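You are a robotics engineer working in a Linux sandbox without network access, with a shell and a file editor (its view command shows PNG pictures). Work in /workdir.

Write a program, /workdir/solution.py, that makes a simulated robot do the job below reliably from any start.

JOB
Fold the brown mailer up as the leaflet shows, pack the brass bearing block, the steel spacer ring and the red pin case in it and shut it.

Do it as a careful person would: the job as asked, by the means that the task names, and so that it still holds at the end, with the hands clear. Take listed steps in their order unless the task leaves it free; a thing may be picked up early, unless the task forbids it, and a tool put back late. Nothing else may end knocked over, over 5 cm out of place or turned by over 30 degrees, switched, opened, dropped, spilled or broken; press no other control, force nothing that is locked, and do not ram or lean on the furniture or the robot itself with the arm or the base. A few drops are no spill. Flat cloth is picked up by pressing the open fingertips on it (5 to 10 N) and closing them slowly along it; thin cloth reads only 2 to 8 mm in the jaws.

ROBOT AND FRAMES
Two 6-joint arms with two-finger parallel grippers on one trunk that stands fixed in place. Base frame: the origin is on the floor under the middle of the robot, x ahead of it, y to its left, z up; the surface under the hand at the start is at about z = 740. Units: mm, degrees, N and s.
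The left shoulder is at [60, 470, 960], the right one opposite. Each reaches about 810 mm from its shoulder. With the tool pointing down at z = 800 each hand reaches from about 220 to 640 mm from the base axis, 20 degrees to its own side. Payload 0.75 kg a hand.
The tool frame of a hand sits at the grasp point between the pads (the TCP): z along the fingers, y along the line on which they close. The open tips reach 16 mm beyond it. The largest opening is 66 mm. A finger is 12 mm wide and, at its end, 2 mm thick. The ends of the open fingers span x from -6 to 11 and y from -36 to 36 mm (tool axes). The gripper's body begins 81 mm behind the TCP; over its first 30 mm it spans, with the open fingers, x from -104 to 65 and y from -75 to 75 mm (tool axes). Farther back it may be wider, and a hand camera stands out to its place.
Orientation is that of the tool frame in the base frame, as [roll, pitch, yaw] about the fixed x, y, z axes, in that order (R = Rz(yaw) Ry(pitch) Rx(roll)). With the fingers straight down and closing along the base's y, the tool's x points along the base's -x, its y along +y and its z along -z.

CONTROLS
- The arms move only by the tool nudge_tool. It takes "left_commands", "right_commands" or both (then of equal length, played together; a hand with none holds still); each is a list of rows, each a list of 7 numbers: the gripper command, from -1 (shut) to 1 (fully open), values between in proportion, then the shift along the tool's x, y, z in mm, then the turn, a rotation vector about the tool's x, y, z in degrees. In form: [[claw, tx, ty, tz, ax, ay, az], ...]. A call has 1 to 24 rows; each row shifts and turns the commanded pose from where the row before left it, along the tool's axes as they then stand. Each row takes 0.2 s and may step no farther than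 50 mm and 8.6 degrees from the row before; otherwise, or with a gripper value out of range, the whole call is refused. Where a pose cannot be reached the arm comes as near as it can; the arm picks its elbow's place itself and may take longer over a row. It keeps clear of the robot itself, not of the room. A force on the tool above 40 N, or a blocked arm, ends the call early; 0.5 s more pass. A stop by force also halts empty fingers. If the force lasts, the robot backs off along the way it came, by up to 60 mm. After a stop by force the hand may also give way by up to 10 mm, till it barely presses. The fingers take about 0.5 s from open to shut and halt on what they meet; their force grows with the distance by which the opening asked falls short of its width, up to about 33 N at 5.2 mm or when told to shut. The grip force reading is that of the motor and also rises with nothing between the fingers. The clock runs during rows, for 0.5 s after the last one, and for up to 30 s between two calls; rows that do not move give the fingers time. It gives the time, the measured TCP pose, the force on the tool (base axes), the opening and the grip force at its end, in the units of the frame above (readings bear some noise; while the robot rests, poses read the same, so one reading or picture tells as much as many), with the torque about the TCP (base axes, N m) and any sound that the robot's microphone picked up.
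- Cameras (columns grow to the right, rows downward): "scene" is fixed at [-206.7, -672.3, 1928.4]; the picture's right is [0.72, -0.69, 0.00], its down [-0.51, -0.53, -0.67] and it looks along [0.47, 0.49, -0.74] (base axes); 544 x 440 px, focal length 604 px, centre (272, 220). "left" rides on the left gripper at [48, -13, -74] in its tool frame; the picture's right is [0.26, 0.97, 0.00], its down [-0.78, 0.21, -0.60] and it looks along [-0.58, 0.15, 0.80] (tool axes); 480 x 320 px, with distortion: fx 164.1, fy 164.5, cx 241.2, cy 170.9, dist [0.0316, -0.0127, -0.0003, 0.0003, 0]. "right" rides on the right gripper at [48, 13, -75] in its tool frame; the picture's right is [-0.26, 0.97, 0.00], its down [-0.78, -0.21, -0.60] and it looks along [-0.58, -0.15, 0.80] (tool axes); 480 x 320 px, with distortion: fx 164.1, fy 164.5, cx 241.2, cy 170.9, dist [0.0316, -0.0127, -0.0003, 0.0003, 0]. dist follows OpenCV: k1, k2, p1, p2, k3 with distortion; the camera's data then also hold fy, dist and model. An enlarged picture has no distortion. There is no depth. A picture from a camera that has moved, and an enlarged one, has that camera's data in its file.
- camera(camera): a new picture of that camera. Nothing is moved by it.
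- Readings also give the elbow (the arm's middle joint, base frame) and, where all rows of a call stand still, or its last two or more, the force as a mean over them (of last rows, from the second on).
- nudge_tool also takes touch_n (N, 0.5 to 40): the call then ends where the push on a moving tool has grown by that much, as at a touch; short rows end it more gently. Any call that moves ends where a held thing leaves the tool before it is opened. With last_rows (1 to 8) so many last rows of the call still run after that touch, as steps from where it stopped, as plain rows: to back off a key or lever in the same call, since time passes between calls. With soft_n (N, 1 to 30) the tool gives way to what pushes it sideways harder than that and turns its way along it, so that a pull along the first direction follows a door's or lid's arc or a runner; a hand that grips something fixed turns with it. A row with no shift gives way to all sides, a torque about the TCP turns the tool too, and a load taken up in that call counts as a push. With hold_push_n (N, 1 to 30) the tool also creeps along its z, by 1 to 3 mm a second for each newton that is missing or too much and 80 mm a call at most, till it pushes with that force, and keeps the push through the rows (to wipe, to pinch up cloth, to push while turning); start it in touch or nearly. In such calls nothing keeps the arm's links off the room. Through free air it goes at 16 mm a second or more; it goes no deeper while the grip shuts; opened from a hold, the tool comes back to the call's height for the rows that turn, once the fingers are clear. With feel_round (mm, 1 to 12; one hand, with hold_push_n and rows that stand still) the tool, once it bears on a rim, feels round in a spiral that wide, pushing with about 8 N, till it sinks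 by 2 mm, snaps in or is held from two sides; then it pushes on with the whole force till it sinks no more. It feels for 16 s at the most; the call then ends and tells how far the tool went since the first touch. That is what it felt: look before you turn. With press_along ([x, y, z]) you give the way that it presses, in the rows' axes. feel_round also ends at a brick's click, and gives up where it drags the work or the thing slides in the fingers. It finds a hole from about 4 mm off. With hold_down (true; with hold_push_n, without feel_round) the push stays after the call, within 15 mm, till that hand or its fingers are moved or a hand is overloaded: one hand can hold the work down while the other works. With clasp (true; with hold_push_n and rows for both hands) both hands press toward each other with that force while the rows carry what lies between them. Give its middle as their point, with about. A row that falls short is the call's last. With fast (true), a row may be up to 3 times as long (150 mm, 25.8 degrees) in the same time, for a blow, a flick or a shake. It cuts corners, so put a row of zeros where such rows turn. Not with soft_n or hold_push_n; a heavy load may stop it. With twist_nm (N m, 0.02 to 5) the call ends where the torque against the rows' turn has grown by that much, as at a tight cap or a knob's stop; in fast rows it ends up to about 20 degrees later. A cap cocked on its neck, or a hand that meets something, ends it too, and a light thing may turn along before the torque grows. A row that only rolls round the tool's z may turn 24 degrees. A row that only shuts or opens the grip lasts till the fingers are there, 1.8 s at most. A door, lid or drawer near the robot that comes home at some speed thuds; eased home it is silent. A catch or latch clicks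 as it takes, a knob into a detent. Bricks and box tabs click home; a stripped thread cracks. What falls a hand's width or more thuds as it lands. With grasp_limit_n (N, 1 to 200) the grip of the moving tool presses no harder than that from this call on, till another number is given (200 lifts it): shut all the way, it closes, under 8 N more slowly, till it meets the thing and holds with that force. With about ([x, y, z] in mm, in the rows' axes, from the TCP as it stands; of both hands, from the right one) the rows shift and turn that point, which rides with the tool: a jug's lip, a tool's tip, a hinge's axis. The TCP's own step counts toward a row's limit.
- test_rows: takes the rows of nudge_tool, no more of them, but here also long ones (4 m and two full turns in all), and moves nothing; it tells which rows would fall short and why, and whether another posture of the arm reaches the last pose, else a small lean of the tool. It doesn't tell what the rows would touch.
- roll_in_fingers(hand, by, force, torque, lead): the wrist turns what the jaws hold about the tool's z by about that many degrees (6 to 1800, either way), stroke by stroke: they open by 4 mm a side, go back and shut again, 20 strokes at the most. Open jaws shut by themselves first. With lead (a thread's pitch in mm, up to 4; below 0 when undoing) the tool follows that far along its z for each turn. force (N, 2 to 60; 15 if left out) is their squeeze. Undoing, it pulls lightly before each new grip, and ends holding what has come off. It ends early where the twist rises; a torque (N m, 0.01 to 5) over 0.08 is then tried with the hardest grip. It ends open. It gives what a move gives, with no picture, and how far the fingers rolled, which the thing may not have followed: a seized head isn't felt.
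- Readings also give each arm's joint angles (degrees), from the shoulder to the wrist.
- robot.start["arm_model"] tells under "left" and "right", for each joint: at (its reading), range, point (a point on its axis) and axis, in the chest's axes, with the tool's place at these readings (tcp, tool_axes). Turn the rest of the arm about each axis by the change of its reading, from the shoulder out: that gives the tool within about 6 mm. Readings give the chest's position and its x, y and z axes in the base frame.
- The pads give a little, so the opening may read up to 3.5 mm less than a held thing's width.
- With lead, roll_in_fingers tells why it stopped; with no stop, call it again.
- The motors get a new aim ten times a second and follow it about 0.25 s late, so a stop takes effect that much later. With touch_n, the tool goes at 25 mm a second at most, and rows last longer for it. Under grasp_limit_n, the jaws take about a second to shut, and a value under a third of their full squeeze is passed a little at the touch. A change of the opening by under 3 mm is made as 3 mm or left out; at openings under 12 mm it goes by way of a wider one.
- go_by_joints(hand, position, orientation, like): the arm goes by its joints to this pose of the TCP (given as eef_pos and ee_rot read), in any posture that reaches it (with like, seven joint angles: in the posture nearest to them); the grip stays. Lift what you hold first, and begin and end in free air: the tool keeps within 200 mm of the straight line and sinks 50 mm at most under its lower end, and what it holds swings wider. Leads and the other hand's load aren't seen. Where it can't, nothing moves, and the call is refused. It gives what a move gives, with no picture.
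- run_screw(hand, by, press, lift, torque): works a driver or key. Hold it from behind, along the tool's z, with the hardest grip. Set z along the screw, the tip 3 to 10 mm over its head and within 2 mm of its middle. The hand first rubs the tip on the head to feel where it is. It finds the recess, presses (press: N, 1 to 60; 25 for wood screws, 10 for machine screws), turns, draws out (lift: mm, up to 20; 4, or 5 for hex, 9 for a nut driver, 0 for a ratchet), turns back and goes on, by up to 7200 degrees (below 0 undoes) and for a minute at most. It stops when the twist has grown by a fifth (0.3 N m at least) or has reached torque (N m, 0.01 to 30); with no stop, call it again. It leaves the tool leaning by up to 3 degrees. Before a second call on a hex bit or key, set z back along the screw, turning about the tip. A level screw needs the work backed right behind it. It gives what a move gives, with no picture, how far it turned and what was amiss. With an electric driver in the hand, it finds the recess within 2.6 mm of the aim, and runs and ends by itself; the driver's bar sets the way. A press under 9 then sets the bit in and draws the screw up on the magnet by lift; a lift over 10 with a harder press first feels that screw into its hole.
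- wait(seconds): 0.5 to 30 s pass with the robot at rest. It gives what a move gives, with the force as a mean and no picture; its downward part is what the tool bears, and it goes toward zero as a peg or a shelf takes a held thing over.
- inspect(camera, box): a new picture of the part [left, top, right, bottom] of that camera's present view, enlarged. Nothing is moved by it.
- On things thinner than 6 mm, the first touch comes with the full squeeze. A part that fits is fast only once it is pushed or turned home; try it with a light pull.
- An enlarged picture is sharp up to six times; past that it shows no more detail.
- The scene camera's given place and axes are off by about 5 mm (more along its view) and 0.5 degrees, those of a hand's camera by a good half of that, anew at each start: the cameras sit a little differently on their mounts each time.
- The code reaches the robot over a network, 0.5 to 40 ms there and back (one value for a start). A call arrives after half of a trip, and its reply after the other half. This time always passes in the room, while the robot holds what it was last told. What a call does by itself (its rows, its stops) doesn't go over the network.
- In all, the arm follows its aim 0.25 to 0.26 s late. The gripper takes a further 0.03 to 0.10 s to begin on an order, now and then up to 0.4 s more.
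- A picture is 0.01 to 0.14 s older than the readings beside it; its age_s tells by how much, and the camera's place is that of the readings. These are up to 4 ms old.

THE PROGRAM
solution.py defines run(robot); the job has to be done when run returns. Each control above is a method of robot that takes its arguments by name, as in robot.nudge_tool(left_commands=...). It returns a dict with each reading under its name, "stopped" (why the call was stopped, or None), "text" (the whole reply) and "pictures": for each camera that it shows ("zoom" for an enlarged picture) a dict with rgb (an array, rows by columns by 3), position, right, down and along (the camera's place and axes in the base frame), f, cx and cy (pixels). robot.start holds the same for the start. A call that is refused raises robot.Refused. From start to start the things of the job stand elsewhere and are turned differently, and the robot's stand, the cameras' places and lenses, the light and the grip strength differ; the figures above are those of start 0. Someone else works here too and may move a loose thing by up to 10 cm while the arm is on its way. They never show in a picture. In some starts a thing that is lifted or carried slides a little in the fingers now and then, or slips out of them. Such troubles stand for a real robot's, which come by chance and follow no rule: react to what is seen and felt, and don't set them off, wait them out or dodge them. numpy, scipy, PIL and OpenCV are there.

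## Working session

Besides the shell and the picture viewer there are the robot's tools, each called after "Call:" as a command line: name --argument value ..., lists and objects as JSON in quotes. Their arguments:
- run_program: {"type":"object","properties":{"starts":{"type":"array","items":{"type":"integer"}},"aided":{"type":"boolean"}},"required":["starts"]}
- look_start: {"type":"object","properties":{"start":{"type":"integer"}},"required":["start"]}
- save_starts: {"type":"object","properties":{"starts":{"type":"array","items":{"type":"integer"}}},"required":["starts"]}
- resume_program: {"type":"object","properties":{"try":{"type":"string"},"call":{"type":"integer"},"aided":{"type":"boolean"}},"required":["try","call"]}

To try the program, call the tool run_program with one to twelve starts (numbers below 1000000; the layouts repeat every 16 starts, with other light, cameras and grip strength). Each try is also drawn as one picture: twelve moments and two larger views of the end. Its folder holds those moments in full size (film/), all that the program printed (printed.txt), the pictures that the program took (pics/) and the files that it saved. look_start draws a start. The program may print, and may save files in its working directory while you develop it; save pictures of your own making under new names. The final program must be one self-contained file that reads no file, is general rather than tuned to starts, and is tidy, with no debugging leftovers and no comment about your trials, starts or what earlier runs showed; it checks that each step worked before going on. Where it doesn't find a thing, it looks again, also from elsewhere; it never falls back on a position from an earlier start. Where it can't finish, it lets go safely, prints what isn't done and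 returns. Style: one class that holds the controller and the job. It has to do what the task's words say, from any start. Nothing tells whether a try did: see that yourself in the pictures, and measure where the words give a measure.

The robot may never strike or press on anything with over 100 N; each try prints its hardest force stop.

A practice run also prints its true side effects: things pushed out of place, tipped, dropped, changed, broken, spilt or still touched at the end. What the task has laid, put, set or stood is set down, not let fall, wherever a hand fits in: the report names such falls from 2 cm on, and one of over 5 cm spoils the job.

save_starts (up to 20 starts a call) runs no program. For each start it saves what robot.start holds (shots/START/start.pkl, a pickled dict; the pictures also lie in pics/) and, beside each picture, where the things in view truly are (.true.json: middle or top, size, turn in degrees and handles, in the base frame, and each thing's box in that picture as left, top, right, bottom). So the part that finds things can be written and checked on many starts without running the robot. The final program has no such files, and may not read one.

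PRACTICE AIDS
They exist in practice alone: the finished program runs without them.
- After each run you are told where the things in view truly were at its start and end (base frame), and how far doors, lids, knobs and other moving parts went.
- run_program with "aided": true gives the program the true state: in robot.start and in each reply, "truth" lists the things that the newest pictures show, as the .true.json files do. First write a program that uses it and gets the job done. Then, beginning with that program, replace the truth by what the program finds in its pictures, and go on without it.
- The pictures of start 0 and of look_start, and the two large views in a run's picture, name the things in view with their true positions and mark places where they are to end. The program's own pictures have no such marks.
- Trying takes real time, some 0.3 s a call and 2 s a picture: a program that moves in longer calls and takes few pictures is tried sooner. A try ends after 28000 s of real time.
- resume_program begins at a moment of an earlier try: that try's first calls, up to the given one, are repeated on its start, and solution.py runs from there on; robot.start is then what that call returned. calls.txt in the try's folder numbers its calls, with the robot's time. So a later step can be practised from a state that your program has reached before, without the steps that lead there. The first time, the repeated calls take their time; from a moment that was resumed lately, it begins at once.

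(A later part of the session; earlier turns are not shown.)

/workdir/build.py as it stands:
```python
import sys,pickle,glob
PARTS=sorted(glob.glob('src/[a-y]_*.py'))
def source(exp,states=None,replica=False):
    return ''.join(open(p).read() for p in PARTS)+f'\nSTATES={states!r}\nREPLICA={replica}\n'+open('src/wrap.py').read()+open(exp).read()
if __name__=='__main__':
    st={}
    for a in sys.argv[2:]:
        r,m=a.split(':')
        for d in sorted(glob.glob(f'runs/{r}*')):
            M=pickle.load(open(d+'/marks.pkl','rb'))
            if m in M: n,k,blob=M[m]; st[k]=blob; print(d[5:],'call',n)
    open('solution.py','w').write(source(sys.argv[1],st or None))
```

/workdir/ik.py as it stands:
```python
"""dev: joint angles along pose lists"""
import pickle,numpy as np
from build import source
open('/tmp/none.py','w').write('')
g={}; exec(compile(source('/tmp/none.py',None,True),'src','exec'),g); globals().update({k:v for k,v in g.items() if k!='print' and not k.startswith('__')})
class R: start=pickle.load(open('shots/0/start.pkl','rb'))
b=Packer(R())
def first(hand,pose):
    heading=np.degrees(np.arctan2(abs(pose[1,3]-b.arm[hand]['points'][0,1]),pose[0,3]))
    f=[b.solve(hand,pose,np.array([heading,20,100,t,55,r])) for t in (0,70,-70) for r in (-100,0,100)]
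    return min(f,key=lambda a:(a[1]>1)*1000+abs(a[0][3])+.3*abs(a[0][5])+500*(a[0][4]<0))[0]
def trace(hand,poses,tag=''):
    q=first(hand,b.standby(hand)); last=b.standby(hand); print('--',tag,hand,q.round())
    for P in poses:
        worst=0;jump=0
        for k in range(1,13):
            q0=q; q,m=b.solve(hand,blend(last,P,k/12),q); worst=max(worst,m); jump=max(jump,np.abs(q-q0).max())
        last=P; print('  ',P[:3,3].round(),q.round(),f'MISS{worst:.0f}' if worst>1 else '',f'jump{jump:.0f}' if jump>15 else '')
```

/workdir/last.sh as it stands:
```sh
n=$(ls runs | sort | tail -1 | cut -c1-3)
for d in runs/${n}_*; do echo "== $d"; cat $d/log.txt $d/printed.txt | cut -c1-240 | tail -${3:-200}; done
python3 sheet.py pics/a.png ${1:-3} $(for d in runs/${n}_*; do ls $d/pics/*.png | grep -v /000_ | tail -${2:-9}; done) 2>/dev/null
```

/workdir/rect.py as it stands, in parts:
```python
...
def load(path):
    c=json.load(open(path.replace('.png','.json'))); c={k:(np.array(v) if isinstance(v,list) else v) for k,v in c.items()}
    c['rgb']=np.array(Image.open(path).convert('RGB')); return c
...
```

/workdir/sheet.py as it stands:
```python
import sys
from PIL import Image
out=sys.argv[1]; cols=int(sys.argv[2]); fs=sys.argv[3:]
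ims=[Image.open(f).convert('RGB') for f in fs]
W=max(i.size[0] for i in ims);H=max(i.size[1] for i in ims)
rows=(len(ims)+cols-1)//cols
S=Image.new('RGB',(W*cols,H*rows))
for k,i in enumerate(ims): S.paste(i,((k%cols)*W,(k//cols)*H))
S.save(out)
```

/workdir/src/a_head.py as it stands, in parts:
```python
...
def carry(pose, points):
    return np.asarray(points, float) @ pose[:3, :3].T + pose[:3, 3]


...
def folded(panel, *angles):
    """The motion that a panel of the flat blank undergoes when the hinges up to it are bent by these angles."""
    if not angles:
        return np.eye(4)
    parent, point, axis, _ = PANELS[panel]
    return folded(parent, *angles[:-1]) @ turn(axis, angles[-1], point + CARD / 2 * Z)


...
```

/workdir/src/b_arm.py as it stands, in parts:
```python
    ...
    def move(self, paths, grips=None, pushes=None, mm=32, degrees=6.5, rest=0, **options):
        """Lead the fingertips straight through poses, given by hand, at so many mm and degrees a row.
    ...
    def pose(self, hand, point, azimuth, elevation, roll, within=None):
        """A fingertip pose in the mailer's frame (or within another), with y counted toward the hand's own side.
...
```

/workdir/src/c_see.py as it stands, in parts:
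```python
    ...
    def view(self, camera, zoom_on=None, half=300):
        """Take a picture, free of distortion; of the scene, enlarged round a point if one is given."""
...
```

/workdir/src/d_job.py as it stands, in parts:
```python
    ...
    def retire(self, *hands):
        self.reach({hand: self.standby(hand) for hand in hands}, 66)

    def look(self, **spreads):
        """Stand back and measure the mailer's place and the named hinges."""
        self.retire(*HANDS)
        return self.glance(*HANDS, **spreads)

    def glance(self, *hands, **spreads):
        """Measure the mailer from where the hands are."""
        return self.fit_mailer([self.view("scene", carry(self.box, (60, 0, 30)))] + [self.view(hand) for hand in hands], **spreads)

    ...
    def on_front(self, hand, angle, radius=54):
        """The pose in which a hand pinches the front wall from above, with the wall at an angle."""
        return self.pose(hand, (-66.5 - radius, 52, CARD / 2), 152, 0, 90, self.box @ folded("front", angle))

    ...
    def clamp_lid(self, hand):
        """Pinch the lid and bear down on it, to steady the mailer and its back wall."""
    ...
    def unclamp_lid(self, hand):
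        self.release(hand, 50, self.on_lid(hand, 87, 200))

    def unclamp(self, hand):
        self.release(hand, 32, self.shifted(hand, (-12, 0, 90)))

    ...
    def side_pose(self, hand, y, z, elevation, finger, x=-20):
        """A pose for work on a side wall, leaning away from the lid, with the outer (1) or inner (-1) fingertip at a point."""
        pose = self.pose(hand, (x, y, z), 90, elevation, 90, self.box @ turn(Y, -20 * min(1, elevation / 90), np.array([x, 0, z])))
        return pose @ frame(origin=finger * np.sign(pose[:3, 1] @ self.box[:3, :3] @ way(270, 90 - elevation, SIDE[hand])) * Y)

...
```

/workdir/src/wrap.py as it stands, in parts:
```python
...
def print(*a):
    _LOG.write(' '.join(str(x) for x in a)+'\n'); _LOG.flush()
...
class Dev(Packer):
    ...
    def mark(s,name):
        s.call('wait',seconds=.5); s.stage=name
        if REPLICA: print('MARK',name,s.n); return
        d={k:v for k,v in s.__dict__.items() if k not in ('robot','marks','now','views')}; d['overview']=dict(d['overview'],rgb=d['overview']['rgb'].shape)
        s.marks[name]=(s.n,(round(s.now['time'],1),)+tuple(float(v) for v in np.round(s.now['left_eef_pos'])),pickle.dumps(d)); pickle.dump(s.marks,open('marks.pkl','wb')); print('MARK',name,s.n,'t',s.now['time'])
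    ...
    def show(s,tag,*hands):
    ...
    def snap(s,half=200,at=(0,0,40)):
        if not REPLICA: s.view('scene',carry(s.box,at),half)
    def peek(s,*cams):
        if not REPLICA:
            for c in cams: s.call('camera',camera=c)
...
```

Call:
resume_program --try "036_start0" --call 305 --aided true

```text
start 0: the program ran to its end; ended at 515 s after 19 calls; force stops 0; side effects: sample box right side is still touched; sample box right inner is still touched; sample box left inner is still touched; picture: runs/037_start0/film.png
truly, at the start (base frame, mm): brown mailer middle [324.0, 143.0, 741.0], turned -124.0 degrees; brass bearing block middle [541.0, -389.0, 748.0], turned 105.0 degrees; brown mailer inside top [327.0, 141.0, 743.0], turned -124.0 degrees; steel spacer ring middle [658.0, 450.0, 748.0], turned 159.0 degrees; red pin case middle [645.0, 238.0, 749.0], turned -63.0 degrees; brown mailer right back ear middle [331.0, -26.0, 741.0], turned to 0.0 degrees (shut 90.0, open 0.0); brown mailer right lid wing middle [423.0, -76.0, 741.0], turned to 0.0 degrees (shut 90.0, open 0.0); brown mailer right outer wall middle [242.0, 23.0, 741.0], turned to -0.0 degrees (shut 90.0, open 0.0); brown mailer back wall middle [409.0, 85.0, 741.0], turned to -0.0 degrees (shut 90.0, open 0.0); brown mailer right wall top middle [219.0, -9.0, 741.0], turned to 0.0 degrees (shut 90.0, open 0.0); brown mailer lid middle [492.0, 28.0, 741.0], turned to -0.0 degrees (shut 90.0, open 0.0); brown mailer right inner wall middle [197.0, -42.0, 741.0], turned to 0.0 degrees (shut 90.0, open 0.0); brown mailer left front ear middle [316.0, 312.0, 741.0], turned to -0.0 degrees (shut 90.0, open 0.0); brown mailer left outer wall middle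 [406.0, 263.0, 741.0], turned to 0.0 degrees (shut 90.0, open 0.0); brown mailer left wall top middle [428.0, 296.0, 741.0], turned to 0.0 degrees (shut 90.0, open 0.0); brown mailer left inner wall middle [450.0, 328.0, 741.0], turned to 0.0 degrees (shut 90.0, open 0.0)
truly, at the end (base frame, mm): brown mailer middle [452.0, -11.0, 742.0], turned -91.0 degrees; brass bearing block middle [541.0, -389.0, 748.0], turned 105.0 degrees; brown mailer inside top [456.0, -11.0, 743.0], turned -91.0 degrees; steel spacer ring middle [658.0, 450.0, 748.0], turned 159.0 degrees; red pin case middle [645.0, 238.0, 749.0], turned -63.0 degrees; brown mailer left front ear middle [415.0, 95.0, 779.0], turned to 89.8 degrees (shut 90.0, open 0.0); brown mailer right inner wall middle [449.0, -113.0, 780.0], turned to 101.4 degrees (shut 90.0, open 0.0); brown mailer right outer wall middle [449.0, -119.0, 778.0], turned to 90.0 degrees (shut 90.0, open 0.0); brown mailer left outer wall middle [454.0, 97.0, 779.0], turned to 90.1 degrees (shut 90.0, open 0.0); brown mailer left inner wall middle [454.0, 89.0, 783.0], turned to 118.0 degrees (shut 90.0, open 0.0); brown mailer right wall top middle [449.0, -116.0, 815.0], turned to 78.8 degrees (shut 90.0, open 0.0); brown mailer right front ear middle [410.0, -115.0, 779.0], turned to 89.6 degrees (shut 90.0, open 0.0); brown mailer left wall top middle [454.0, 94.0, 817.0], turned to 57.3 degrees (shut 90.0, open 0.0); brown mailer front wall middle [383.0, -9.0, 778.0], turned to 85.9 degrees (shut 90.0, open 0.0); brown mailer right lid wing middle [520.0, -138.0, 880.0], turned to 0.1 degrees (shut 90.0, open 0.0); brown mailer back wall middle [520.0, -13.0, 778.0], turned to 87.5 degrees (shut 90.0, open 0.0)
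truly, parts that move: brown mailer right back ear turns from 90 (shut) to 0 (open) degrees: 0 at the start, 0 to 0 on the way, 0 at the end; brown mailer right lid wing turns from 90 (shut) to 0 (open) degrees: 0 at the start, 0 to 0.1 on the way, 0.1 at the end; brown mailer right outer wall turns from 90 (shut) to 0 (open) degrees: -0 at the start, -0 to 90.4 on the way, 90 at the end; brown mailer back wall turns from 90 (shut) to 0 (open) degrees: -0 at the start, -0 to 87.5 on the way, 87.5 at the end; brown mailer right wall top turns from 90 (shut) to 0 (open) degrees: 0 at the start, 0 to 85.8 on the way, 78.8 at the end; brown mailer lid turns from 90 (shut) to 0 (open) degrees: -0 at the start, -0 to -0 on the way, -0 at the end; brown mailer right inner wall turns from 90 (shut) to 0 (open) degrees: 0 at the start, 0 to 111.9 on the way, 101.4 at the end; brown mailer left front ear turns from 90 (shut) to 0 (open) degrees: -0 at the start, -0 to 90 on the way, 89.8 at the end
```

```bash
cd /workdir; bash last.sh 2 4
```

```text
== runs/037_start0
   HEARD 307  0.0, 0.0001], [0.0, 1.0, 0.0], [-0.0001, 0.0, 1.0]] | heard: click, click
   NOTE 307 heard click, click
308 e105      r[-11 -96 31] e[-3.4 4.7 1.1] f[-8 -12 10] g16 box(1,8,-1) rT80 rI100
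    grip 33.1 15.5 [90.4, 80.1, 100.2] 84.1 87.4
310 e115      r[-11 -98 31] e[-3.2 3.2 0.7] f[-10 -16 10] g24 box(3,11,-2) 
    grip 32.7 24.2 [90.4, 80.4, 100.0] 84.1 87.4
312 open      r[-8 -106  35] e[0.2 -1.  1. ] f[7 9 -5] g30 box(-3,1,0) 
    grip 0.2 30.2 [89.7, 79.2, 100.1] 84.2 87.4
315 hold      r[-9 -104  35] e[0.1 -0.6 -0.1] f[4 6 12] g8 box(-4,-2,0) 
    grip 33.0 8.2 [89.8, 78.6, 101.6] 84.2 87.4
317 l         l[-22 104 33] e[0.2 0.1 0.1] f[2 -3 -4] g8 box(-4,-2,0) 
    grip 25.7 8.1 [90.3, 60.2, 119.4] 84.2 87.4
319 e100      l[-17 102 31] e[-0.8 -1.7 -1.2] f[-10 15 12] g11 box(-1,-6,-1) 
    grip 33.2 11.2 [90.4, 61.2, 118.5] 84.3 87.4
321 e110      l[-17 105 30] e[-0.7 0.5 -2.2] f[-10 16 12] g21 box(-0,-7,-1) lT62 lI118
    grip 33.4 21.0 [90.4, 61.9, 117.9] 84.3 87.4
323 e120      l[-15 105 31] e[0.7 0.6 -1.3] f[-12 20 13] g31 box(1,-11,0) 
    grip 33.4 31.0 [90.4, 62.3, 117.5] 84.4 87.4
STOPPED stopped in row 3 (left hand): the held thing left the tool; the commanded pose is now the measured one
Traceback (most recent call last):
  File "solution.py", line 928, in run
    try: experiment(b)
         ~~~~~~~~~~^^^
  File "solution.py", line 945, in experiment
    b.move({hand: P(105, 36, 92)},{hand:30},rest=2); S('open')
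    ~~~~~~^^^^^^^^^^^^^^^^^^^^^^^^^^^^^^^^^^^^^^^^^
  File "solution.py", line 289, in move
    raise Trouble(f"a move was stopped: {stop}")
<run_path>.Trouble: a move was stopped: stopped in row 3 (left hand): the held thing left the tool; the commanded pose is now the measured one

time 514.9
```

```bash
cd /workdir
cat > dev/x4.py <<'E'
def experiment(b):
    hand='left'; b.peek('scene')
    def S(t):
        b.peek('scene'); b.show(t,hand); print('    grip',b.now[hand+'_gripper_force'],b.now[hand+'_grip_width'],[b.true[hand+' '+n] for n in ('outer','top','inner')],b.true['front'],b.true['back'])
    P=lambda y,z,e,f=0: b.side_pose(hand,y,z,e,f,-8)
    def on_inner(outer, fold, radius, elevation, off=2):
        point = carry(folded("left inner", outer, min(fold, 90), max(fold - 90, 0)), (0, 188.1 + radius, -off))
        return P(*point[1:], elevation, -34)
    if b.stage<'G':
        b.move({'right': b.on_front('right',92)},pushes={'right':-9*Z},degrees=3); S('F92')
        outer, fold = b.shape[hand + " outer"], b.shape[hand + " top"] + b.shape[hand + " inner"]
        b.move({hand: [on_inner(outer, fold, 110, 50, 25), on_inner(outer, fold, 35, 50, 22)]}, {hand: 66})
        b.move({hand: [on_inner((outer + 92) / 2, fold, 30, 52), on_inner(92, fold + 10, 26, 60), on_inner(92, 50, 22, 72), on_inner(92, 80, 20, 84)]}, mm=14); S('level')
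        b.shape.update({hand + " outer": 90, hand + " top": 35, hand + " inner": 52, hand + " front ear": 90, hand + " back ear": 90, 'front':90})
        b.unclamp('right'); b.retire('right'); b.glance('right',back=5,front=4); S('free'); b.clamp_lid('right'); S('lid'); b.mark('G')
    for y,z,o in ((84,70,50),(85,60,40),(86,48,34),(88,36,30),(96,28,22)):
        b.move({hand: P(y, z, 84, -o / 2)}, {hand: [o]}, mm=4,grasp_limit_n=200); S(f'z{z}')
    b.mark('G2')
    b.move({hand: P(106, 28, 84)}, {hand: 0}, mm=2, rest=4); S('33N')
    b.move({hand: P(106, 27, 94)}, degrees=2,pushes={hand:-5*Z}); S('e94')
    b.move({hand: P(104, 26, 104)}, degrees=2,pushes={hand:-5*Z}); S('e104')
    b.move({},{hand:40},rest=2); b.move({hand: P(105, 100, 90)}); S('open'); b.move({},{hand:0},rest=2)
    b.move({hand: P(104, 79, 90)},mm=6); b.move({hand: P(104, 76, 90)},pushes={hand:-10*Z}); S('press')
    b.move({hand: P(105, 100, 90)}); S('up'); b.mark('H')
E
python3 build.py dev/x4.py 028:F
```

```text
028_start0 call 221
```

Call:
resume_program --try "028_start0" --call 221 --aided true

```text
start 0: the program ran to its end; ended at 429 s after 49 calls; force stops 0; side effects: sample box lid is still touched; picture: runs/038_start0/film.png
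truly, at the start (base frame, mm): brown mailer middle [324.0, 143.0, 741.0], turned -124.0 degrees; brass bearing block middle [541.0, -389.0, 748.0], turned 105.0 degrees; brown mailer inside top [327.0, 141.0, 743.0], turned -124.0 degrees; steel spacer ring middle [658.0, 450.0, 748.0], turned 159.0 degrees; red pin case middle [645.0, 238.0, 749.0], turned -63.0 degrees; brown mailer right back ear middle [331.0, -26.0, 741.0], turned to 0.0 degrees (shut 90.0, open 0.0); brown mailer right lid wing middle [423.0, -76.0, 741.0], turned to 0.0 degrees (shut 90.0, open 0.0); brown mailer right outer wall middle [242.0, 23.0, 741.0], turned to -0.0 degrees (shut 90.0, open 0.0); brown mailer back wall middle [409.0, 85.0, 741.0], turned to -0.0 degrees (shut 90.0, open 0.0); brown mailer right wall top middle [219.0, -9.0, 741.0], turned to 0.0 degrees (shut 90.0, open 0.0); brown mailer lid middle [492.0, 28.0, 741.0], turned to -0.0 degrees (shut 90.0, open 0.0); brown mailer right inner wall middle [197.0, -42.0, 741.0], turned to 0.0 degrees (shut 90.0, open 0.0); brown mailer left front ear middle [316.0, 312.0, 741.0], turned to -0.0 degrees (shut 90.0, open 0.0); brown mailer left outer wall middle [406.0, 263.0, 741.0], turned to 0.0 degrees (shut 90.0, open 0.0); brown mailer left wall top middle [428.0, 296.0, 741.0], turned to 0.0 degrees (shut 90.0, open 0.0); brown mailer left inner wall middle [450.0, 328.0, 741.0], turned to 0.0 degrees (shut 90.0, open 0.0)
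truly, at the end (base frame, mm): brown mailer middle [446.0, -14.0, 741.0], turned -91.0 degrees; brass bearing block middle [541.0, -389.0, 748.0], turned 105.0 degrees; brown mailer inside top [450.0, -14.0, 743.0], turned -91.0 degrees; steel spacer ring middle [658.0, 450.0, 748.0], turned 159.0 degrees; red pin case middle [645.0, 238.0, 749.0], turned -63.0 degrees; brown mailer right lid wing middle [509.0, -139.0, 880.0], turned to 0.1 degrees (shut 90.0, open 0.0); brown mailer left wall top middle [448.0, 91.0, 815.0], turned to 80.3 degrees (shut 90.0, open 0.0); brown mailer left lid wing middle [508.0, 110.0, 880.0], turned to 7.8 degrees (shut 90.0, open 0.0); brown mailer left inner wall middle [448.0, 88.0, 780.0], turned to 99.1 degrees (shut 90.0, open 0.0); brown mailer left outer wall middle [448.0, 95.0, 778.0], turned to 89.7 degrees (shut 90.0, open 0.0); brown mailer left front ear middle [410.0, 92.0, 778.0], turned to 89.6 degrees (shut 90.0, open 0.0); brown mailer left back ear middle [484.0, 91.0, 777.0], turned to 89.6 degrees (shut 90.0, open 0.0); brown mailer lid middle [510.0, -15.0, 879.0], turned to 2.6 degrees (shut 90.0, open 0.0); brown mailer right back ear middle [482.0, -125.0, 777.0], turned to 78.9 degrees (shut 90.0, open 0.0); brown mailer tuck flap middle [506.0, -14.0, 977.0], turned to 0.0 degrees (shut 90.0, open 0.0); brown mailer back wall middle [513.0, -15.0, 778.0], turned to 89.9 degrees (shut 90.0, open 0.0)
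truly, parts that move: brown mailer right back ear turns from 90 (shut) to 0 (open) degrees: 0 at the start, 0 to 79.1 on the way, 78.9 at the end; brown mailer right lid wing turns from 90 (shut) to 0 (open) degrees: 0 at the start, 0 to 0.1 on the way, 0.1 at the end; brown mailer right outer wall turns from 90 (shut) to 0 (open) degrees: -0 at the start, -0 to -0 on the way, -0 at the end; brown mailer back wall turns from 90 (shut) to 0 (open) degrees: -0 at the start, -0 to 89.9 on the way, 89.9 at the end; brown mailer right wall top turns from 90 (shut) to 0 (open) degrees: 0 at the start, 0 to 0 on the way, 0 at the end; brown mailer lid turns from 90 (shut) to 0 (open) degrees: -0 at the start, -0.1 to 3.7 on the way, 2.6 at the end; brown mailer right inner wall turns from 90 (shut) to 0 (open) degrees: 0 at the start, -0.1 to 0 on the way, -0.1 at the end; brown mailer left front ear turns from 90 (shut) to 0 (open) degrees: -0 at the start, -0 to 90.1 on the way, 89.6 at the end
```

```bash
cd /workdir; bash last.sh 2 4
```

```text
== runs/038_start0
224 F92       l[-26 265 108] e[-2.8 -0.9 -0.4] f[7 -2 -5] g66 box(-2,-2,-1) F91 B70 lfe88 lbe78 lw8 lO44 lT8 lI3 rfe80 rbe79
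    grip 0.0 65.7 [44.4, 8.1, 2.7] 90.9 69.9
227 level     l[-1 114 83] e[5.4 0.8 4.7] f[-8 10 7] g65 box(-2,-2,-1) lfe90 lbe96 lO90 lT42 lI37
    grip 0.0 65.2 [90.4, 41.5, 36.8] 91.3 69.8
233 fit x 450(+4~0) y -4(+1~0) yaw -2(+0~0) B 70(-0~0) F 92(+1~1)
234 free      l[-3 115 83] e[6. -1.5 5.3] f[-3 6 5] g66 box(-4,-1,-0) 
    grip 0.0 65.5 [90.3, 41.1, 37.4] 91.0 70.2
241 lid       r[64 -80 148] e[0.4 -0.2 -0.6] f[8 3 3] g2 box(-6,-3,-1) B88 lid3 lbe90
242 lid       l[-3 114 82] e[5.5 -2.3 4. ] f[-2 3 5] g66 box(-6,-3,-1) 
    grip 0.1 65.6 [90.3, 42.5, 36.6] 90.7 88.0
MARK G 243 t 406.1
245 z70       l[-4 104 72] e[3.6 -5.2 4.9] f[-6 7 4] g50 box(-6,-3,-1) F84 lT65
    grip 0.1 50.2 [90.3, 64.8, 37.7] 83.5 88.1
247 z60       l[-3 100 63] e[3.9 -4.7 5.2] f[-5 7 6] g40 box(-6,-3,-1) lO89 lT81 lI40
    grip 0.1 39.6 [88.8, 81.3, 40.3] 83.4 88.1
249 z48       l[-3 96 52] e[4.2 -7.2 5.9] f[-3 4 4] g33 box(-6,-3,-1) lT88 lI50
    grip 0.8 33.0 [88.4, 87.6, 49.9] 84.1 88.1
251 z36       l[-3 94 40] e[4.2 -8.7 5.3] f[1 -1 6] g30 box(-6,-3,-1) lT90 lI60
    grip 0.6 30.2 [88.8, 90.1, 59.6] 84.5 88.4
253 z28       l[-8 99 30] e[-0.5 -8.4 3. ] f[0 -3 6] g22 box(-6,-3,-1) lI74
    grip 1.6 22.3 [89.2, 90.4, 74.4] 84.6 88.4
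MARK G2 254 t 414.6
256 33N       l[-8 98 30] e[-0.4 -7.9 2. ] f[-1 -2 3] g20 box(-6,-3,-1) lT88 lI77
    grip 33.2 19.5 [89.2, 88.4, 77.4] 84.6 88.4
258 e94       l[-8 102 30] e[0.1 -3.5 3.4] f[-7 10 14] g8 box(-5,-4,-0) lT70 lI110
    grip 32.9 8.5 [90.3, 70.3, 109.7] 84.1 88.4
   HEARD 259 .0003], [0.0, 1.0, -0.0002], [-0.0003, 0.0002, 1.0]] | heard: click, click
   NOTE 259 heard click, click
260 e104      l[-8 99 31] e[-0.1 -5.2 4.5] f[-8 13 15] g14 box(-2,-10,1) lO90 lT80 lI100
    grip 33.0 13.9 [90.4, 80.4, 99.9] 84.1 88.4
263 open      l[-8 105 100] e[-0.  0.4 -0.1] f[7 -9 -4] g40 box(-2,-10,1) F88 B90
    grip 0.1 39.9 [89.7, 80.1, 99.3] 87.6 89.6
267 press     l[-16 112 56] e[-8.3  7.7 -20.3] f[0 0 3] g0 box(-3,-10,1) 
    grip 26.0 0.0 [89.7, 80.3, 99.1] 87.7 89.7
269 up        l[-6 104 101] e[1.8 -1.1 0.6] f[0 -1 -6] g0 box(-3,-10,1) 
    grip 25.7 0.0 [89.7, 80.3, 99.1] 87.7 89.9
MARK H 270 t 428.5
time 428.5
```

```bash
cd /workdir
cat > dev/x4.py <<'E'
def experiment(b):
    hand='left'; b.peek('scene')
    def S(t):
        b.peek('scene'); b.show(t,hand); print('    grip',b.now[hand+'_gripper_force'],b.now[hand+'_grip_width'],[b.true[hand+' '+n] for n in ('outer','top','inner')],b.true['front'],b.true['back'])
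    P=lambda y,z,e,f=0: b.side_pose(hand,y,z,e,f,-8)
    b.shape.update({f"{hand} {name}": 90 for name in ("outer", "top", "inner", "front ear", "back ear")}, front=88, back=90)
    b.shape.update(x=b.true['x']+3,y=b.true['y'])
    b.move({hand: b.pose(hand,(-10,100,100),90,35,90)})
    b.move({hand: b.pose(hand,(-10,102,78),90,35,90)},mm=6)
    for f in (6,12,18):
        b.move({hand: b.pose(hand,(-10,102,76),90,35,90)},pushes={hand:-f*Z}); S(f'press{f}')
    b.move({hand: b.pose(hand,(-10,120,120),90,35,90)}); S('up'); b.unclamp_lid('right'); b.look(front=4,back=4); S('free'); b.snap(150); b.mark('H')
    b.move({hand: b.pose(hand,(-10,40,140),150,60,0)}); b.view(hand)
E
python3 build.py dev/x4.py 038:H
```

```text
038_start0 call 270
```

Call:
resume_program --try "038_start0" --call 270 --aided true

```text
start 0: the program ran to its end; ended at 452 s after 24 calls; force stops 0; side effects: none; picture: runs/039_start0/film.png
truly, at the start (base frame, mm): brown mailer middle [324.0, 143.0, 741.0], turned -124.0 degrees; brass bearing block middle [541.0, -389.0, 748.0], turned 105.0 degrees; brown mailer inside top [327.0, 141.0, 743.0], turned -124.0 degrees; steel spacer ring middle [658.0, 450.0, 748.0], turned 159.0 degrees; red pin case middle [645.0, 238.0, 749.0], turned -63.0 degrees; brown mailer right back ear middle [331.0, -26.0, 741.0], turned to 0.0 degrees (shut 90.0, open 0.0); brown mailer right lid wing middle [423.0, -76.0, 741.0], turned to 0.0 degrees (shut 90.0, open 0.0); brown mailer right outer wall middle [242.0, 23.0, 741.0], turned to -0.0 degrees (shut 90.0, open 0.0); brown mailer back wall middle [409.0, 85.0, 741.0], turned to -0.0 degrees (shut 90.0, open 0.0); brown mailer right wall top middle [219.0, -9.0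, 741.0], turned to 0.0 degrees (shut 90.0, open 0.0); brown mailer lid middle [492.0, 28.0, 741.0], turned to -0.0 degrees (shut 90.0, open 0.0); brown mailer right inner wall middle [197.0, -42.0, 741.0], turned to 0.0 degrees (shut 90.0, open 0.0); brown mailer left front ear middle [316.0, 312.0, 741.0], turned to -0.0 degrees (shut 90.0, open 0.0); brown mailer left outer wall middle [406.0, 263.0, 741.0], turned to 0.0 degrees (shut 90.0, open 0.0); brown mailer left wall top middle [428.0, 296.0, 741.0], turned to 0.0 degrees (shut 90.0, open 0.0); brown mailer left inner wall middle [450.0, 328.0, 741.0], turned to 0.0 degrees (shut 90.0, open 0.0)
truly, at the end (base frame, mm): brown mailer middle [440.0, -6.0, 742.0], turned -91.0 degrees; brass bearing block middle [541.0, -389.0, 748.0], turned 105.0 degrees; brown mailer inside top [444.0, -6.0, 743.0], turned -91.0 degrees; steel spacer ring middle [658.0, 450.0, 748.0], turned 159.0 degrees; red pin case middle [645.0, 238.0, 749.0], turned -63.0 degrees; brown mailer lid middle [504.0, -7.0, 879.0], turned to 1.5 degrees (shut 90.0, open 0.0); brown mailer left wall top middle [442.0, 99.0, 814.0], turned to 94.8 degrees (shut 90.0, open 0.0); brown mailer left lid wing middle [503.0, 117.0, 880.0], turned to 7.8 degrees (shut 90.0, open 0.0); brown mailer tuck flap middle [502.0, -7.0, 977.0], turned to 0.0 degrees (shut 90.0, open 0.0); brown mailer left inner wall middle [442.0, 96.0, 778.0], turned to 84.6 degrees (shut 90.0, open 0.0); brown mailer left front ear middle [405.0, 100.0, 778.0], turned to 89.6 degrees (shut 90.0, open 0.0); brown mailer front wall middle [372.0, -4.0, 778.0], turned to 87.8 degrees (shut 90.0, open 0.0); brown mailer left outer wall middle [442.0, 103.0, 778.0], turned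 to 89.6 degrees (shut 90.0, open 0.0); brown mailer back wall middle [506.0, -7.0, 778.0], turned to 90.2 degrees (shut 90.0, open 0.0); brown mailer right lid wing middle [502.0, -132.0, 880.0], turned to 0.1 degrees (shut 90.0, open 0.0); brown mailer right front ear middle [400.0, -115.0, 778.0], turned to 79.8 degrees (shut 90.0, open 0.0)
truly, parts that move: brown mailer right back ear turns from 90 (shut) to 0 (open) degrees: 0 at the start, 0 to 79.1 on the way, 78.9 at the end; brown mailer right lid wing turns from 90 (shut) to 0 (open) degrees: 0 at the start, 0 to 0.1 on the way, 0.1 at the end; brown mailer right outer wall turns from 90 (shut) to 0 (open) degrees: -0 at the start, -0 to -0 on the way, 0 at the end; brown mailer back wall turns from 90 (shut) to 0 (open) degrees: -0 at the start, -0 to 90.2 on the way, 90.2 at the end; brown mailer right wall top turns from 90 (shut) to 0 (open) degrees: 0 at the start, 0 to 0.1 on the way, 0.1 at the end; brown mailer lid turns from 90 (shut) to 0 (open) degrees: -0 at the start, -0.1 to 3.7 on the way, 1.5 at the end; brown mailer right inner wall turns from 90 (shut) to 0 (open) degrees: 0 at the start, -0.1 to 0 on the way, -0.1 at the end; brown mailer left front ear turns from 90 (shut) to 0 (open) degrees: -0 at the start, -0 to 90.1 on the way, 89.6 at the end
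```

```bash
cd /workdir; bash last.sh 2 4
```

```text
== runs/039_start0
275 press6    l[-10 101 76] e[-0.1 -1.3 -0.4] f[2 -1 12] g0 box(-3,-0,1) lT82 lI97
    grip 25.4 0.0 [89.7, 82.4, 97.0] 87.7 90.1
277 press12   l[-11 101 75] e[-0.6 -1.2 -1.4] f[-2 -3 18] g0 box(-3,-0,1) lT89 lI91
    grip 25.7 0.0 [89.6, 88.7, 90.7] 87.7 90.2
279 press18   l[-10 101 74] e[-0.2 -1.4 -2. ] f[-1 -3 25] g0 box(-3,-0,1) lT95 lI85
    grip 25.3 0.0 [89.6, 94.8, 84.6] 87.8 90.2
281 up        l[-10 118 119] e[-0.3 -1.9 -1.1] f[7 -5 -5] g0 box(-9,8,1) lid2
    grip 25.5 0.0 [89.6, 94.8, 84.6] 87.8 90.2
289 fit x 444(+4~0) y -4(+2~0) yaw -1(-0~0) F 90(+2~0) B 91(+1~0)
290 free      l[2 271 200] e[1.7 1.2 -0.1] f[10 -2 -1] g66 box(-4,-2,0) 
    grip 0.1 66.0 [89.6, 94.8, 84.6] 87.8 90.2
MARK H 292 t 449.2
time 451.7
```

View /workdir/pics/a.png

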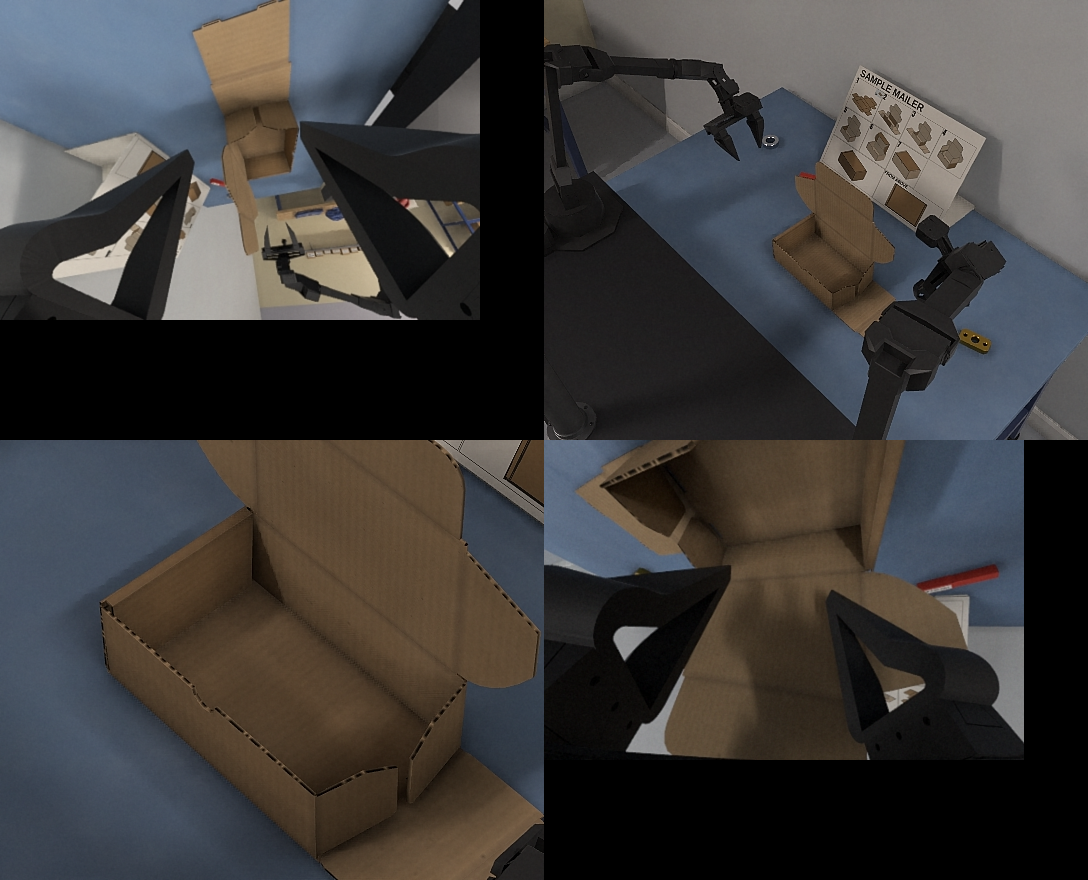

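```bash
cd /workdir
python3 - <<'E'
import json,numpy as np
for s in range(16):
    tr={t['name']:t for c in ('scene','left','right') for t in json.load(open(f'shots/{s}/pics/000_{c}.true.json'))['things']}
    m=tr['brown mailer']; o=f"{s:2d} M{m['centre'][:2]} {(m['yaw']+90+180)%360-180:.0f} |"
    for n,sy in (('brass bearing block',-470),('steel spacer ring',470),('red pin case',470)):
        if n not in tr: o+=' none'; continue
        t=tr[n]; c=np.array(t['centre'][:2]); d=c-[60,sy]; hd=np.degrees(np.arctan2(d[1],d[0]))
        o+=f" {n.split()[-1]} {c.astype(int)} yaw{t['yaw']:.0f} R{np.hypot(*d):.0f} rel{(t['yaw']-hd+90)%180-90:.0f} |"
    print(o, [k for k in tr if not k.startswith(('brown','brass','steel','red'))])
E
ls shots; cat clr.py | head -70; cat t.py
```

```text
 0 M[324.0, 143.0] -34 | block [ 541 -389] yaw105 R488 rel-85 | ring [658 450] yaw159 R598 rel-19 | case [645 238] yaw-63 R629 rel-41 | []
 1 M[312.0, -20.0] -27 | block [ 464 -342] yaw156 R424 rel-42 | ring [529 169] yaw120 R557 rel-27 | case [362 301] yaw-96 R346 rel-67 | []
 2 M[292.0, -37.0] -28 | block [ 581 -330] yaw175 R539 rel-20 | ring [439 245] yaw-135 R441 rel76 | case [506 344] yaw64 R463 rel80 | []
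 3 M[302.0, -67.0] 6 | block [ 427 -286] yaw-148 R411 rel5 | ring [440 223] yaw-63 R453 rel-30 | case [658 313] yaw143 R618 rel-22 | []
 4 M[270.0, 2.0] 13 | block [ 349 -355] yaw102 R311 rel80 | ring [420 278] yaw-100 R408 rel-72 | case [428 399] yaw162 R375 rel-7 | []
 5 M[300.0, 20.0] -13 | block [ 579 -313] yaw-106 R542 rel57 | ring [508 331] yaw115 R469 rel-48 | case [579 226] yaw107 R573 rel-48 | []
 6 M[290.0, 65.0] 16 | block [ 598 -228] yaw-108 R590 rel48 | ring [516 303] yaw52 R486 rel72 | case [330 385] yaw-169 R283 rel28 | []
 7 M[273.0, -67.0] -4 | block [ 398 -409] yaw-21 R343 rel-31 | ring [375 348] yaw83 R338 rel-76 | case [524 370] yaw-155 R475 rel37 | []
 8 M[288.0, 120.0] -34 | block [ 440 -244] yaw-80 R442 rel69 | ring [519 308] yaw-100 R487 rel-81 | case [529 464] yaw-14 R469 rel-13 | []
 9 M[239.0, 14.0] -9 | block [ 422 -299] yaw-86 R400 rel69 | ring [438 245] yaw109 R440 rel-40 | case [574 275] yaw143 R550 rel-16 | []
10 M[310.0, 34.0] -36 | block [ 580 -323] yaw9 R540 rel-7 | ring [387 333] yaw88 R355 rel-69 | case [594 329] yaw-83 R552 rel-68 | []
11 M[305.0, 45.0] -2 | block [ 540 -294] yaw-170 R511 rel-10 | ring [427 271] yaw80 R417 rel-72 | case [559 289] yaw139 R531 rel-21 | []
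12 M[288.0, 14.0] 26 | block [ 637 -364] yaw38 R587 rel28 | ring [700 220] yaw75 R687 rel-84 | case [548 296] yaw180 R518 rel20 | []
13 M[296.0, 87.0] -16 | block [ 647 -284] yaw22 R616 rel4 | ring [267 323] yaw-50 R254 rel-15 | case [517 284] yaw82 R493 rel-76 | []
14 M[320.0, -9.0] -2 | block [ 547 -320] yaw101 R510 rel84 | ring [512 187] yaw-93 R533 rel-61 | case [531 311] yaw82 R497 rel-79 | []
15 M[274.0, 1.0] -24 | block [ 569 -214] yaw-145 R570 rel8 | ring [520 371] yaw-120 R471 rel72 | case [541 213] yaw-148 R545 rel60 | []
0
1
10
11
12
13
14
15
2
3
4
5
6
7
8
9
"""dev: clearance of hand poses in the replica"""
import warnings; warnings.filterwarnings('ignore')
from ik import *
import sim,mujoco
S=sim.Sim(0,at=(450,0,0)); m,d=S.m,S.d
SH={'front':'F','back':'B','lid':'lid','tuck':'tuck'}
for _s in HANDS:
    for n,k in (('outer','O'),('top','T'),('inner','I'),('front ear','fe'),('back ear','be'),('wing','w')): SH[_s+' '+n]=_s[0]+k
GR={h:[i for i,n in enumerate(S.gname) if n.startswith(h+'_') and not n.endswith(('_base','_upper'))] for h in HANDS}
ENV=[i for i,n in enumerate(S.gname) if n in sim.PAN or n in ('table','margin','leaflet')]
def put(shape,qs,grips):
    d.joint('floor').qpos=[shape['x']/1e3,shape['y']/1e3,.7414,cos(shape['yaw']/2),0,0,sin(shape['yaw']/2)]
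    for n,k in SH.items(): d.joint(k).qpos=np.radians(shape.get(n,0))
    for h,q in qs.items():
        d.qpos[S.qi[h]]=np.radians(q)
        for k in (1,-1): d.joint(f'{h}g{k}').qpos=grips.get(h,0)/2000
def gaps(h,exempt=(),cap=30):
    o=[]
    for i in GR[h]:
        for j in ENV+GR[OTHER[h]]:
            if '_fing' in S.gname[i] and S.gname[j] in exempt: continue
            if np.linalg.norm(d.geom_xpos[i]-d.geom_xpos[j])-m.geom_rbound[i]-m.geom_rbound[j]>cap/1e3: continue
            g=mujoco.mj_geomDistance(m,d,i,j,cap/1e3,None)*1e3
            if g<cap-.01: o.append((round(g),S.gname[i].split('_')[1]+'>'+S.gname[j]))
    return sorted(o)
def margin(h,q):
    r=b.arm[h]['range']; return min((q-r[:,0]).min(),(r[:,1]-q).min(),q[4]-12,q[2]-48)
def evaluate(h,steps,other=None,cap=25,verbose=False):
    """steps: (pose, shape changes, grip, exempt panels)"""
    qo=b.posture(OTHER[h],other if other is not None else b.standby(OTHER[h])); worst=[]; q=None
    for P,sh,g,ex in steps:
        try: q,miss=(b.posture(h,P),0) if q is None else b.solve(h,P,q)
        except Trouble: return -99
        put(b.shape|sh,{h:q,OTHER[h]:qo},{h:g}); G=gaps(h,ex,cap)
        worst.append(min([cap,margin(h,q)-3*miss]+[x[0] for x in G]))
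        if verbose: print('  ',carry(np.linalg.inv(b.box),P[:3,3]).round(),q.round(),G[:4])
    return min(worst)+.15*np.mean(worst)
def search(f,x,sig,n=300,seed=0):
    r=np.random.default_rng(seed); x=np.array(x,float); best=f(x)
    for i in range(n):
        y=np.round(x+r.normal(0,1,len(x))*sig*r.choice([1,.4,.15])*(r.random(len(x))<.6)); v=f(y)
        if v>best: x,best=y,v
    return x,best
from clr import *
import time
b.shape.update(x=448,y=0,yaw=0,front=80,back=80); b.shape['left wing']=12; b.shape['right wing']=12
other=b.pose('right',(-8,75,3),90,85,0)
def steps(x,e,end):
    o=[]
    for a in (-15,25,65,100,125,143):
        az,el,ro=x[:3]+(x[3:]-x[:3])*(a+15)/158
        wall=turn(-e*Y,82,66.5*e*X+Z); p=carry(wall@turn(X,a,104.8*Y),(e*(66.5+18),104.8+44,-7))
        n=(wall@turn(X,a))[:3,:3]@-Z
        sh={'left '+end+' ear':a}|({'left front ear':80} if e>0 else {})
        ang=np.degrees(np.arcsin(n@way(az,el)))
        o.append((b.pose('left',p,az,el,ro),sh,0,('table','floor','lO','F','B')+(('l'+end[0]+'e',) if ang>(24 if a>50 else 1) else ())))
    return o
for e,end,x0s in ((-1,'front',([105,45,-110,70,45,-90],)),(1,'back',([75,44,-139,103,42,-97],[75,44,-110,103,42,-110]))):
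  for x0 in x0s:
    t=time.time(); x,v=search(lambda x:evaluate('left',steps(x,e,end),other),x0,np.array([10,5,25]*2),300); print(end,x,v,round(time.time()-t)); evaluate('left',steps(x,e,end),other,verbose=True)
```

```bash
cd /workdir; cat > an9.py <<'E'
import pickle,numpy as np,cv2
ims=[]
for s in range(16):
    st=pickle.load(open(f'shots/{s}/start.pkl','rb')); p=st['pictures']['scene']
    xs=np.arange(900,100,-4.); ys=np.arange(750,-750,-4.)
    G=np.stack(np.broadcast_arrays(xs[:,None],ys[None],740.),-1)-p['position']
    u=p['cx']+p['f']*(G@p['right'])/(G@p['along']); v=p['cy']+p['f']*(G@p['down'])/(G@p['along'])
    im=cv2.remap(np.asarray(p['rgb'],np.uint8),(u-.5).astype('f'),(v-.5).astype('f'),1)
    im=np.clip(im*(110/im[60:140,100:280].mean()),0,255).astype(np.uint8)
    for y in (-500,500): im[:,int((750-y)/4)]=255
    for x in (300,600): im[int((900-x)/4)]=255
    ims.append(im)
cv2.imwrite('pics/a.png',np.vstack([np.hstack(ims[i:i+4]) for i in range(0,16,4)])[...,::-1])
E
python3 an9.py
```

```text
(no output)
```

View /workdir/pics/a.png

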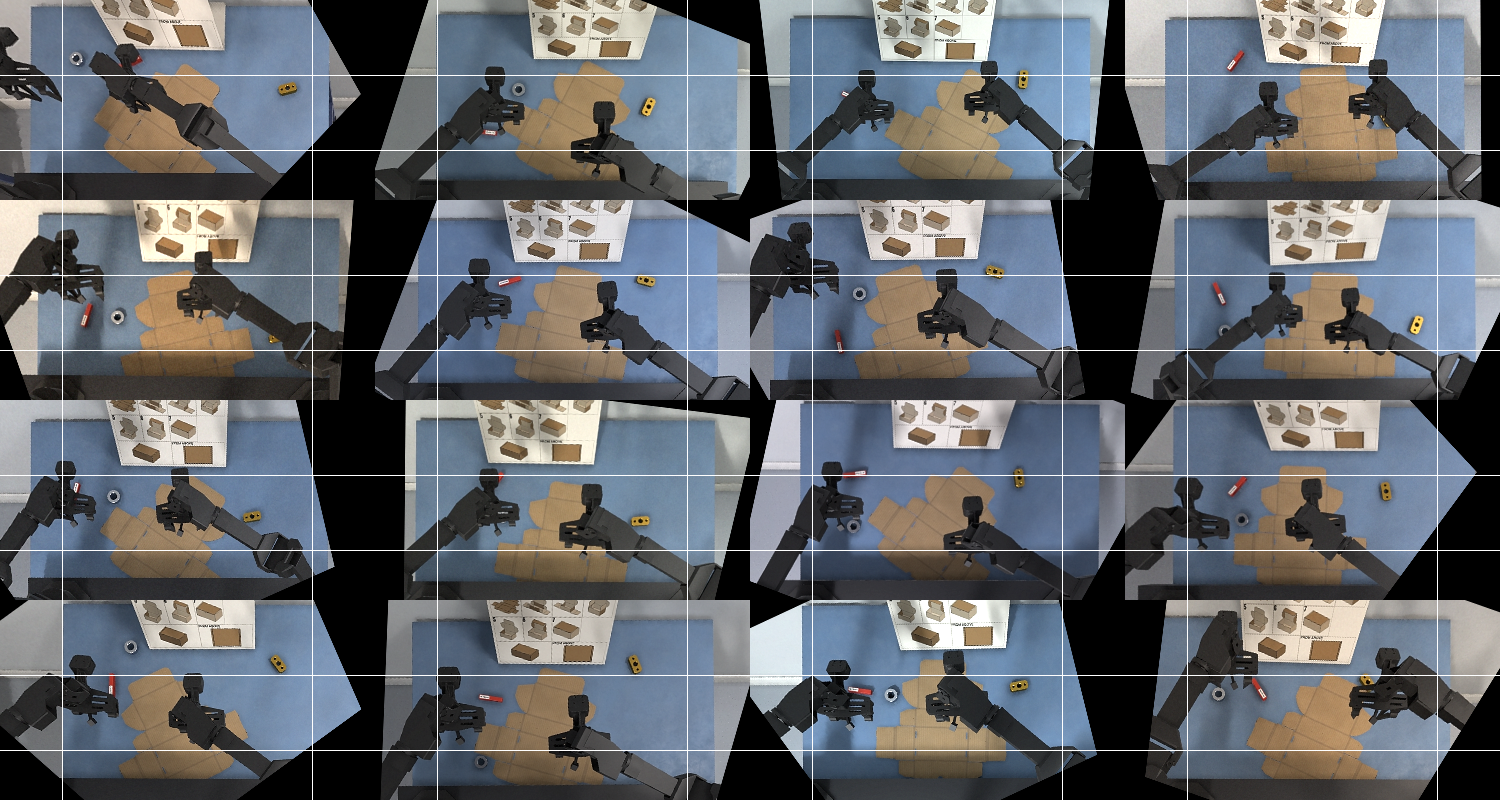

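```bash
cd /workdir; cat > an10.py <<'E'
import pickle,numpy as np,cv2,json
ims=[]
for n in ('brass bearing block','steel spacer ring','red pin case'):
  row=[]
  for s in range(16):
    st=pickle.load(open(f'shots/{s}/start.pkl','rb'))
    best=None
    for c in ('scene','left','right'):
        for t in json.load(open(f'shots/{s}/pics/000_{c}.true.json'))['things']:
            if t['name']==n:
                l,tp,r,bt=t['box']; a=(r-l)*(bt-tp)*(1 if c!='scene' or s%2 else 1)
                if c=='scene' and s%2==0: a=1e9
                if best is None or a>best[0]: best=(a,c,t['box'])
    _,c,(l,tp,r,bt)=best; im=np.pad(np.asarray(st['pictures'][c]['rgb'],np.uint8),((60,60),(60,60),(0,0))); h=max(r-l,bt-tp)//2+8; h=min(h,60)
    u,v=(l+r)//2+60,(tp+bt)//2+60
    row.append(cv2.putText(cv2.resize(im[v-h:v+h,u-h:u+h],(150,150),interpolation=cv2.INTER_CUBIC),f'{s}{c[0]}',(2,14),0,.5,(255,255,0)))
  ims+=[np.hstack(row[:8]),np.hstack(row[8:])]
cv2.imwrite('pics/a.png',np.vstack(ims)[...,::-1])
E
python3 an10.py
```

```text
Traceback (most recent call last):
  File "/workdir/an10.py", line 11, in <module>
    l,tp,r,bt=t['box']; a=(r-l)*(bt-tp)*(1 if c!='scene' or s%2 else 1)
              ~^^^^^^^
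KeyError: 'box'
```

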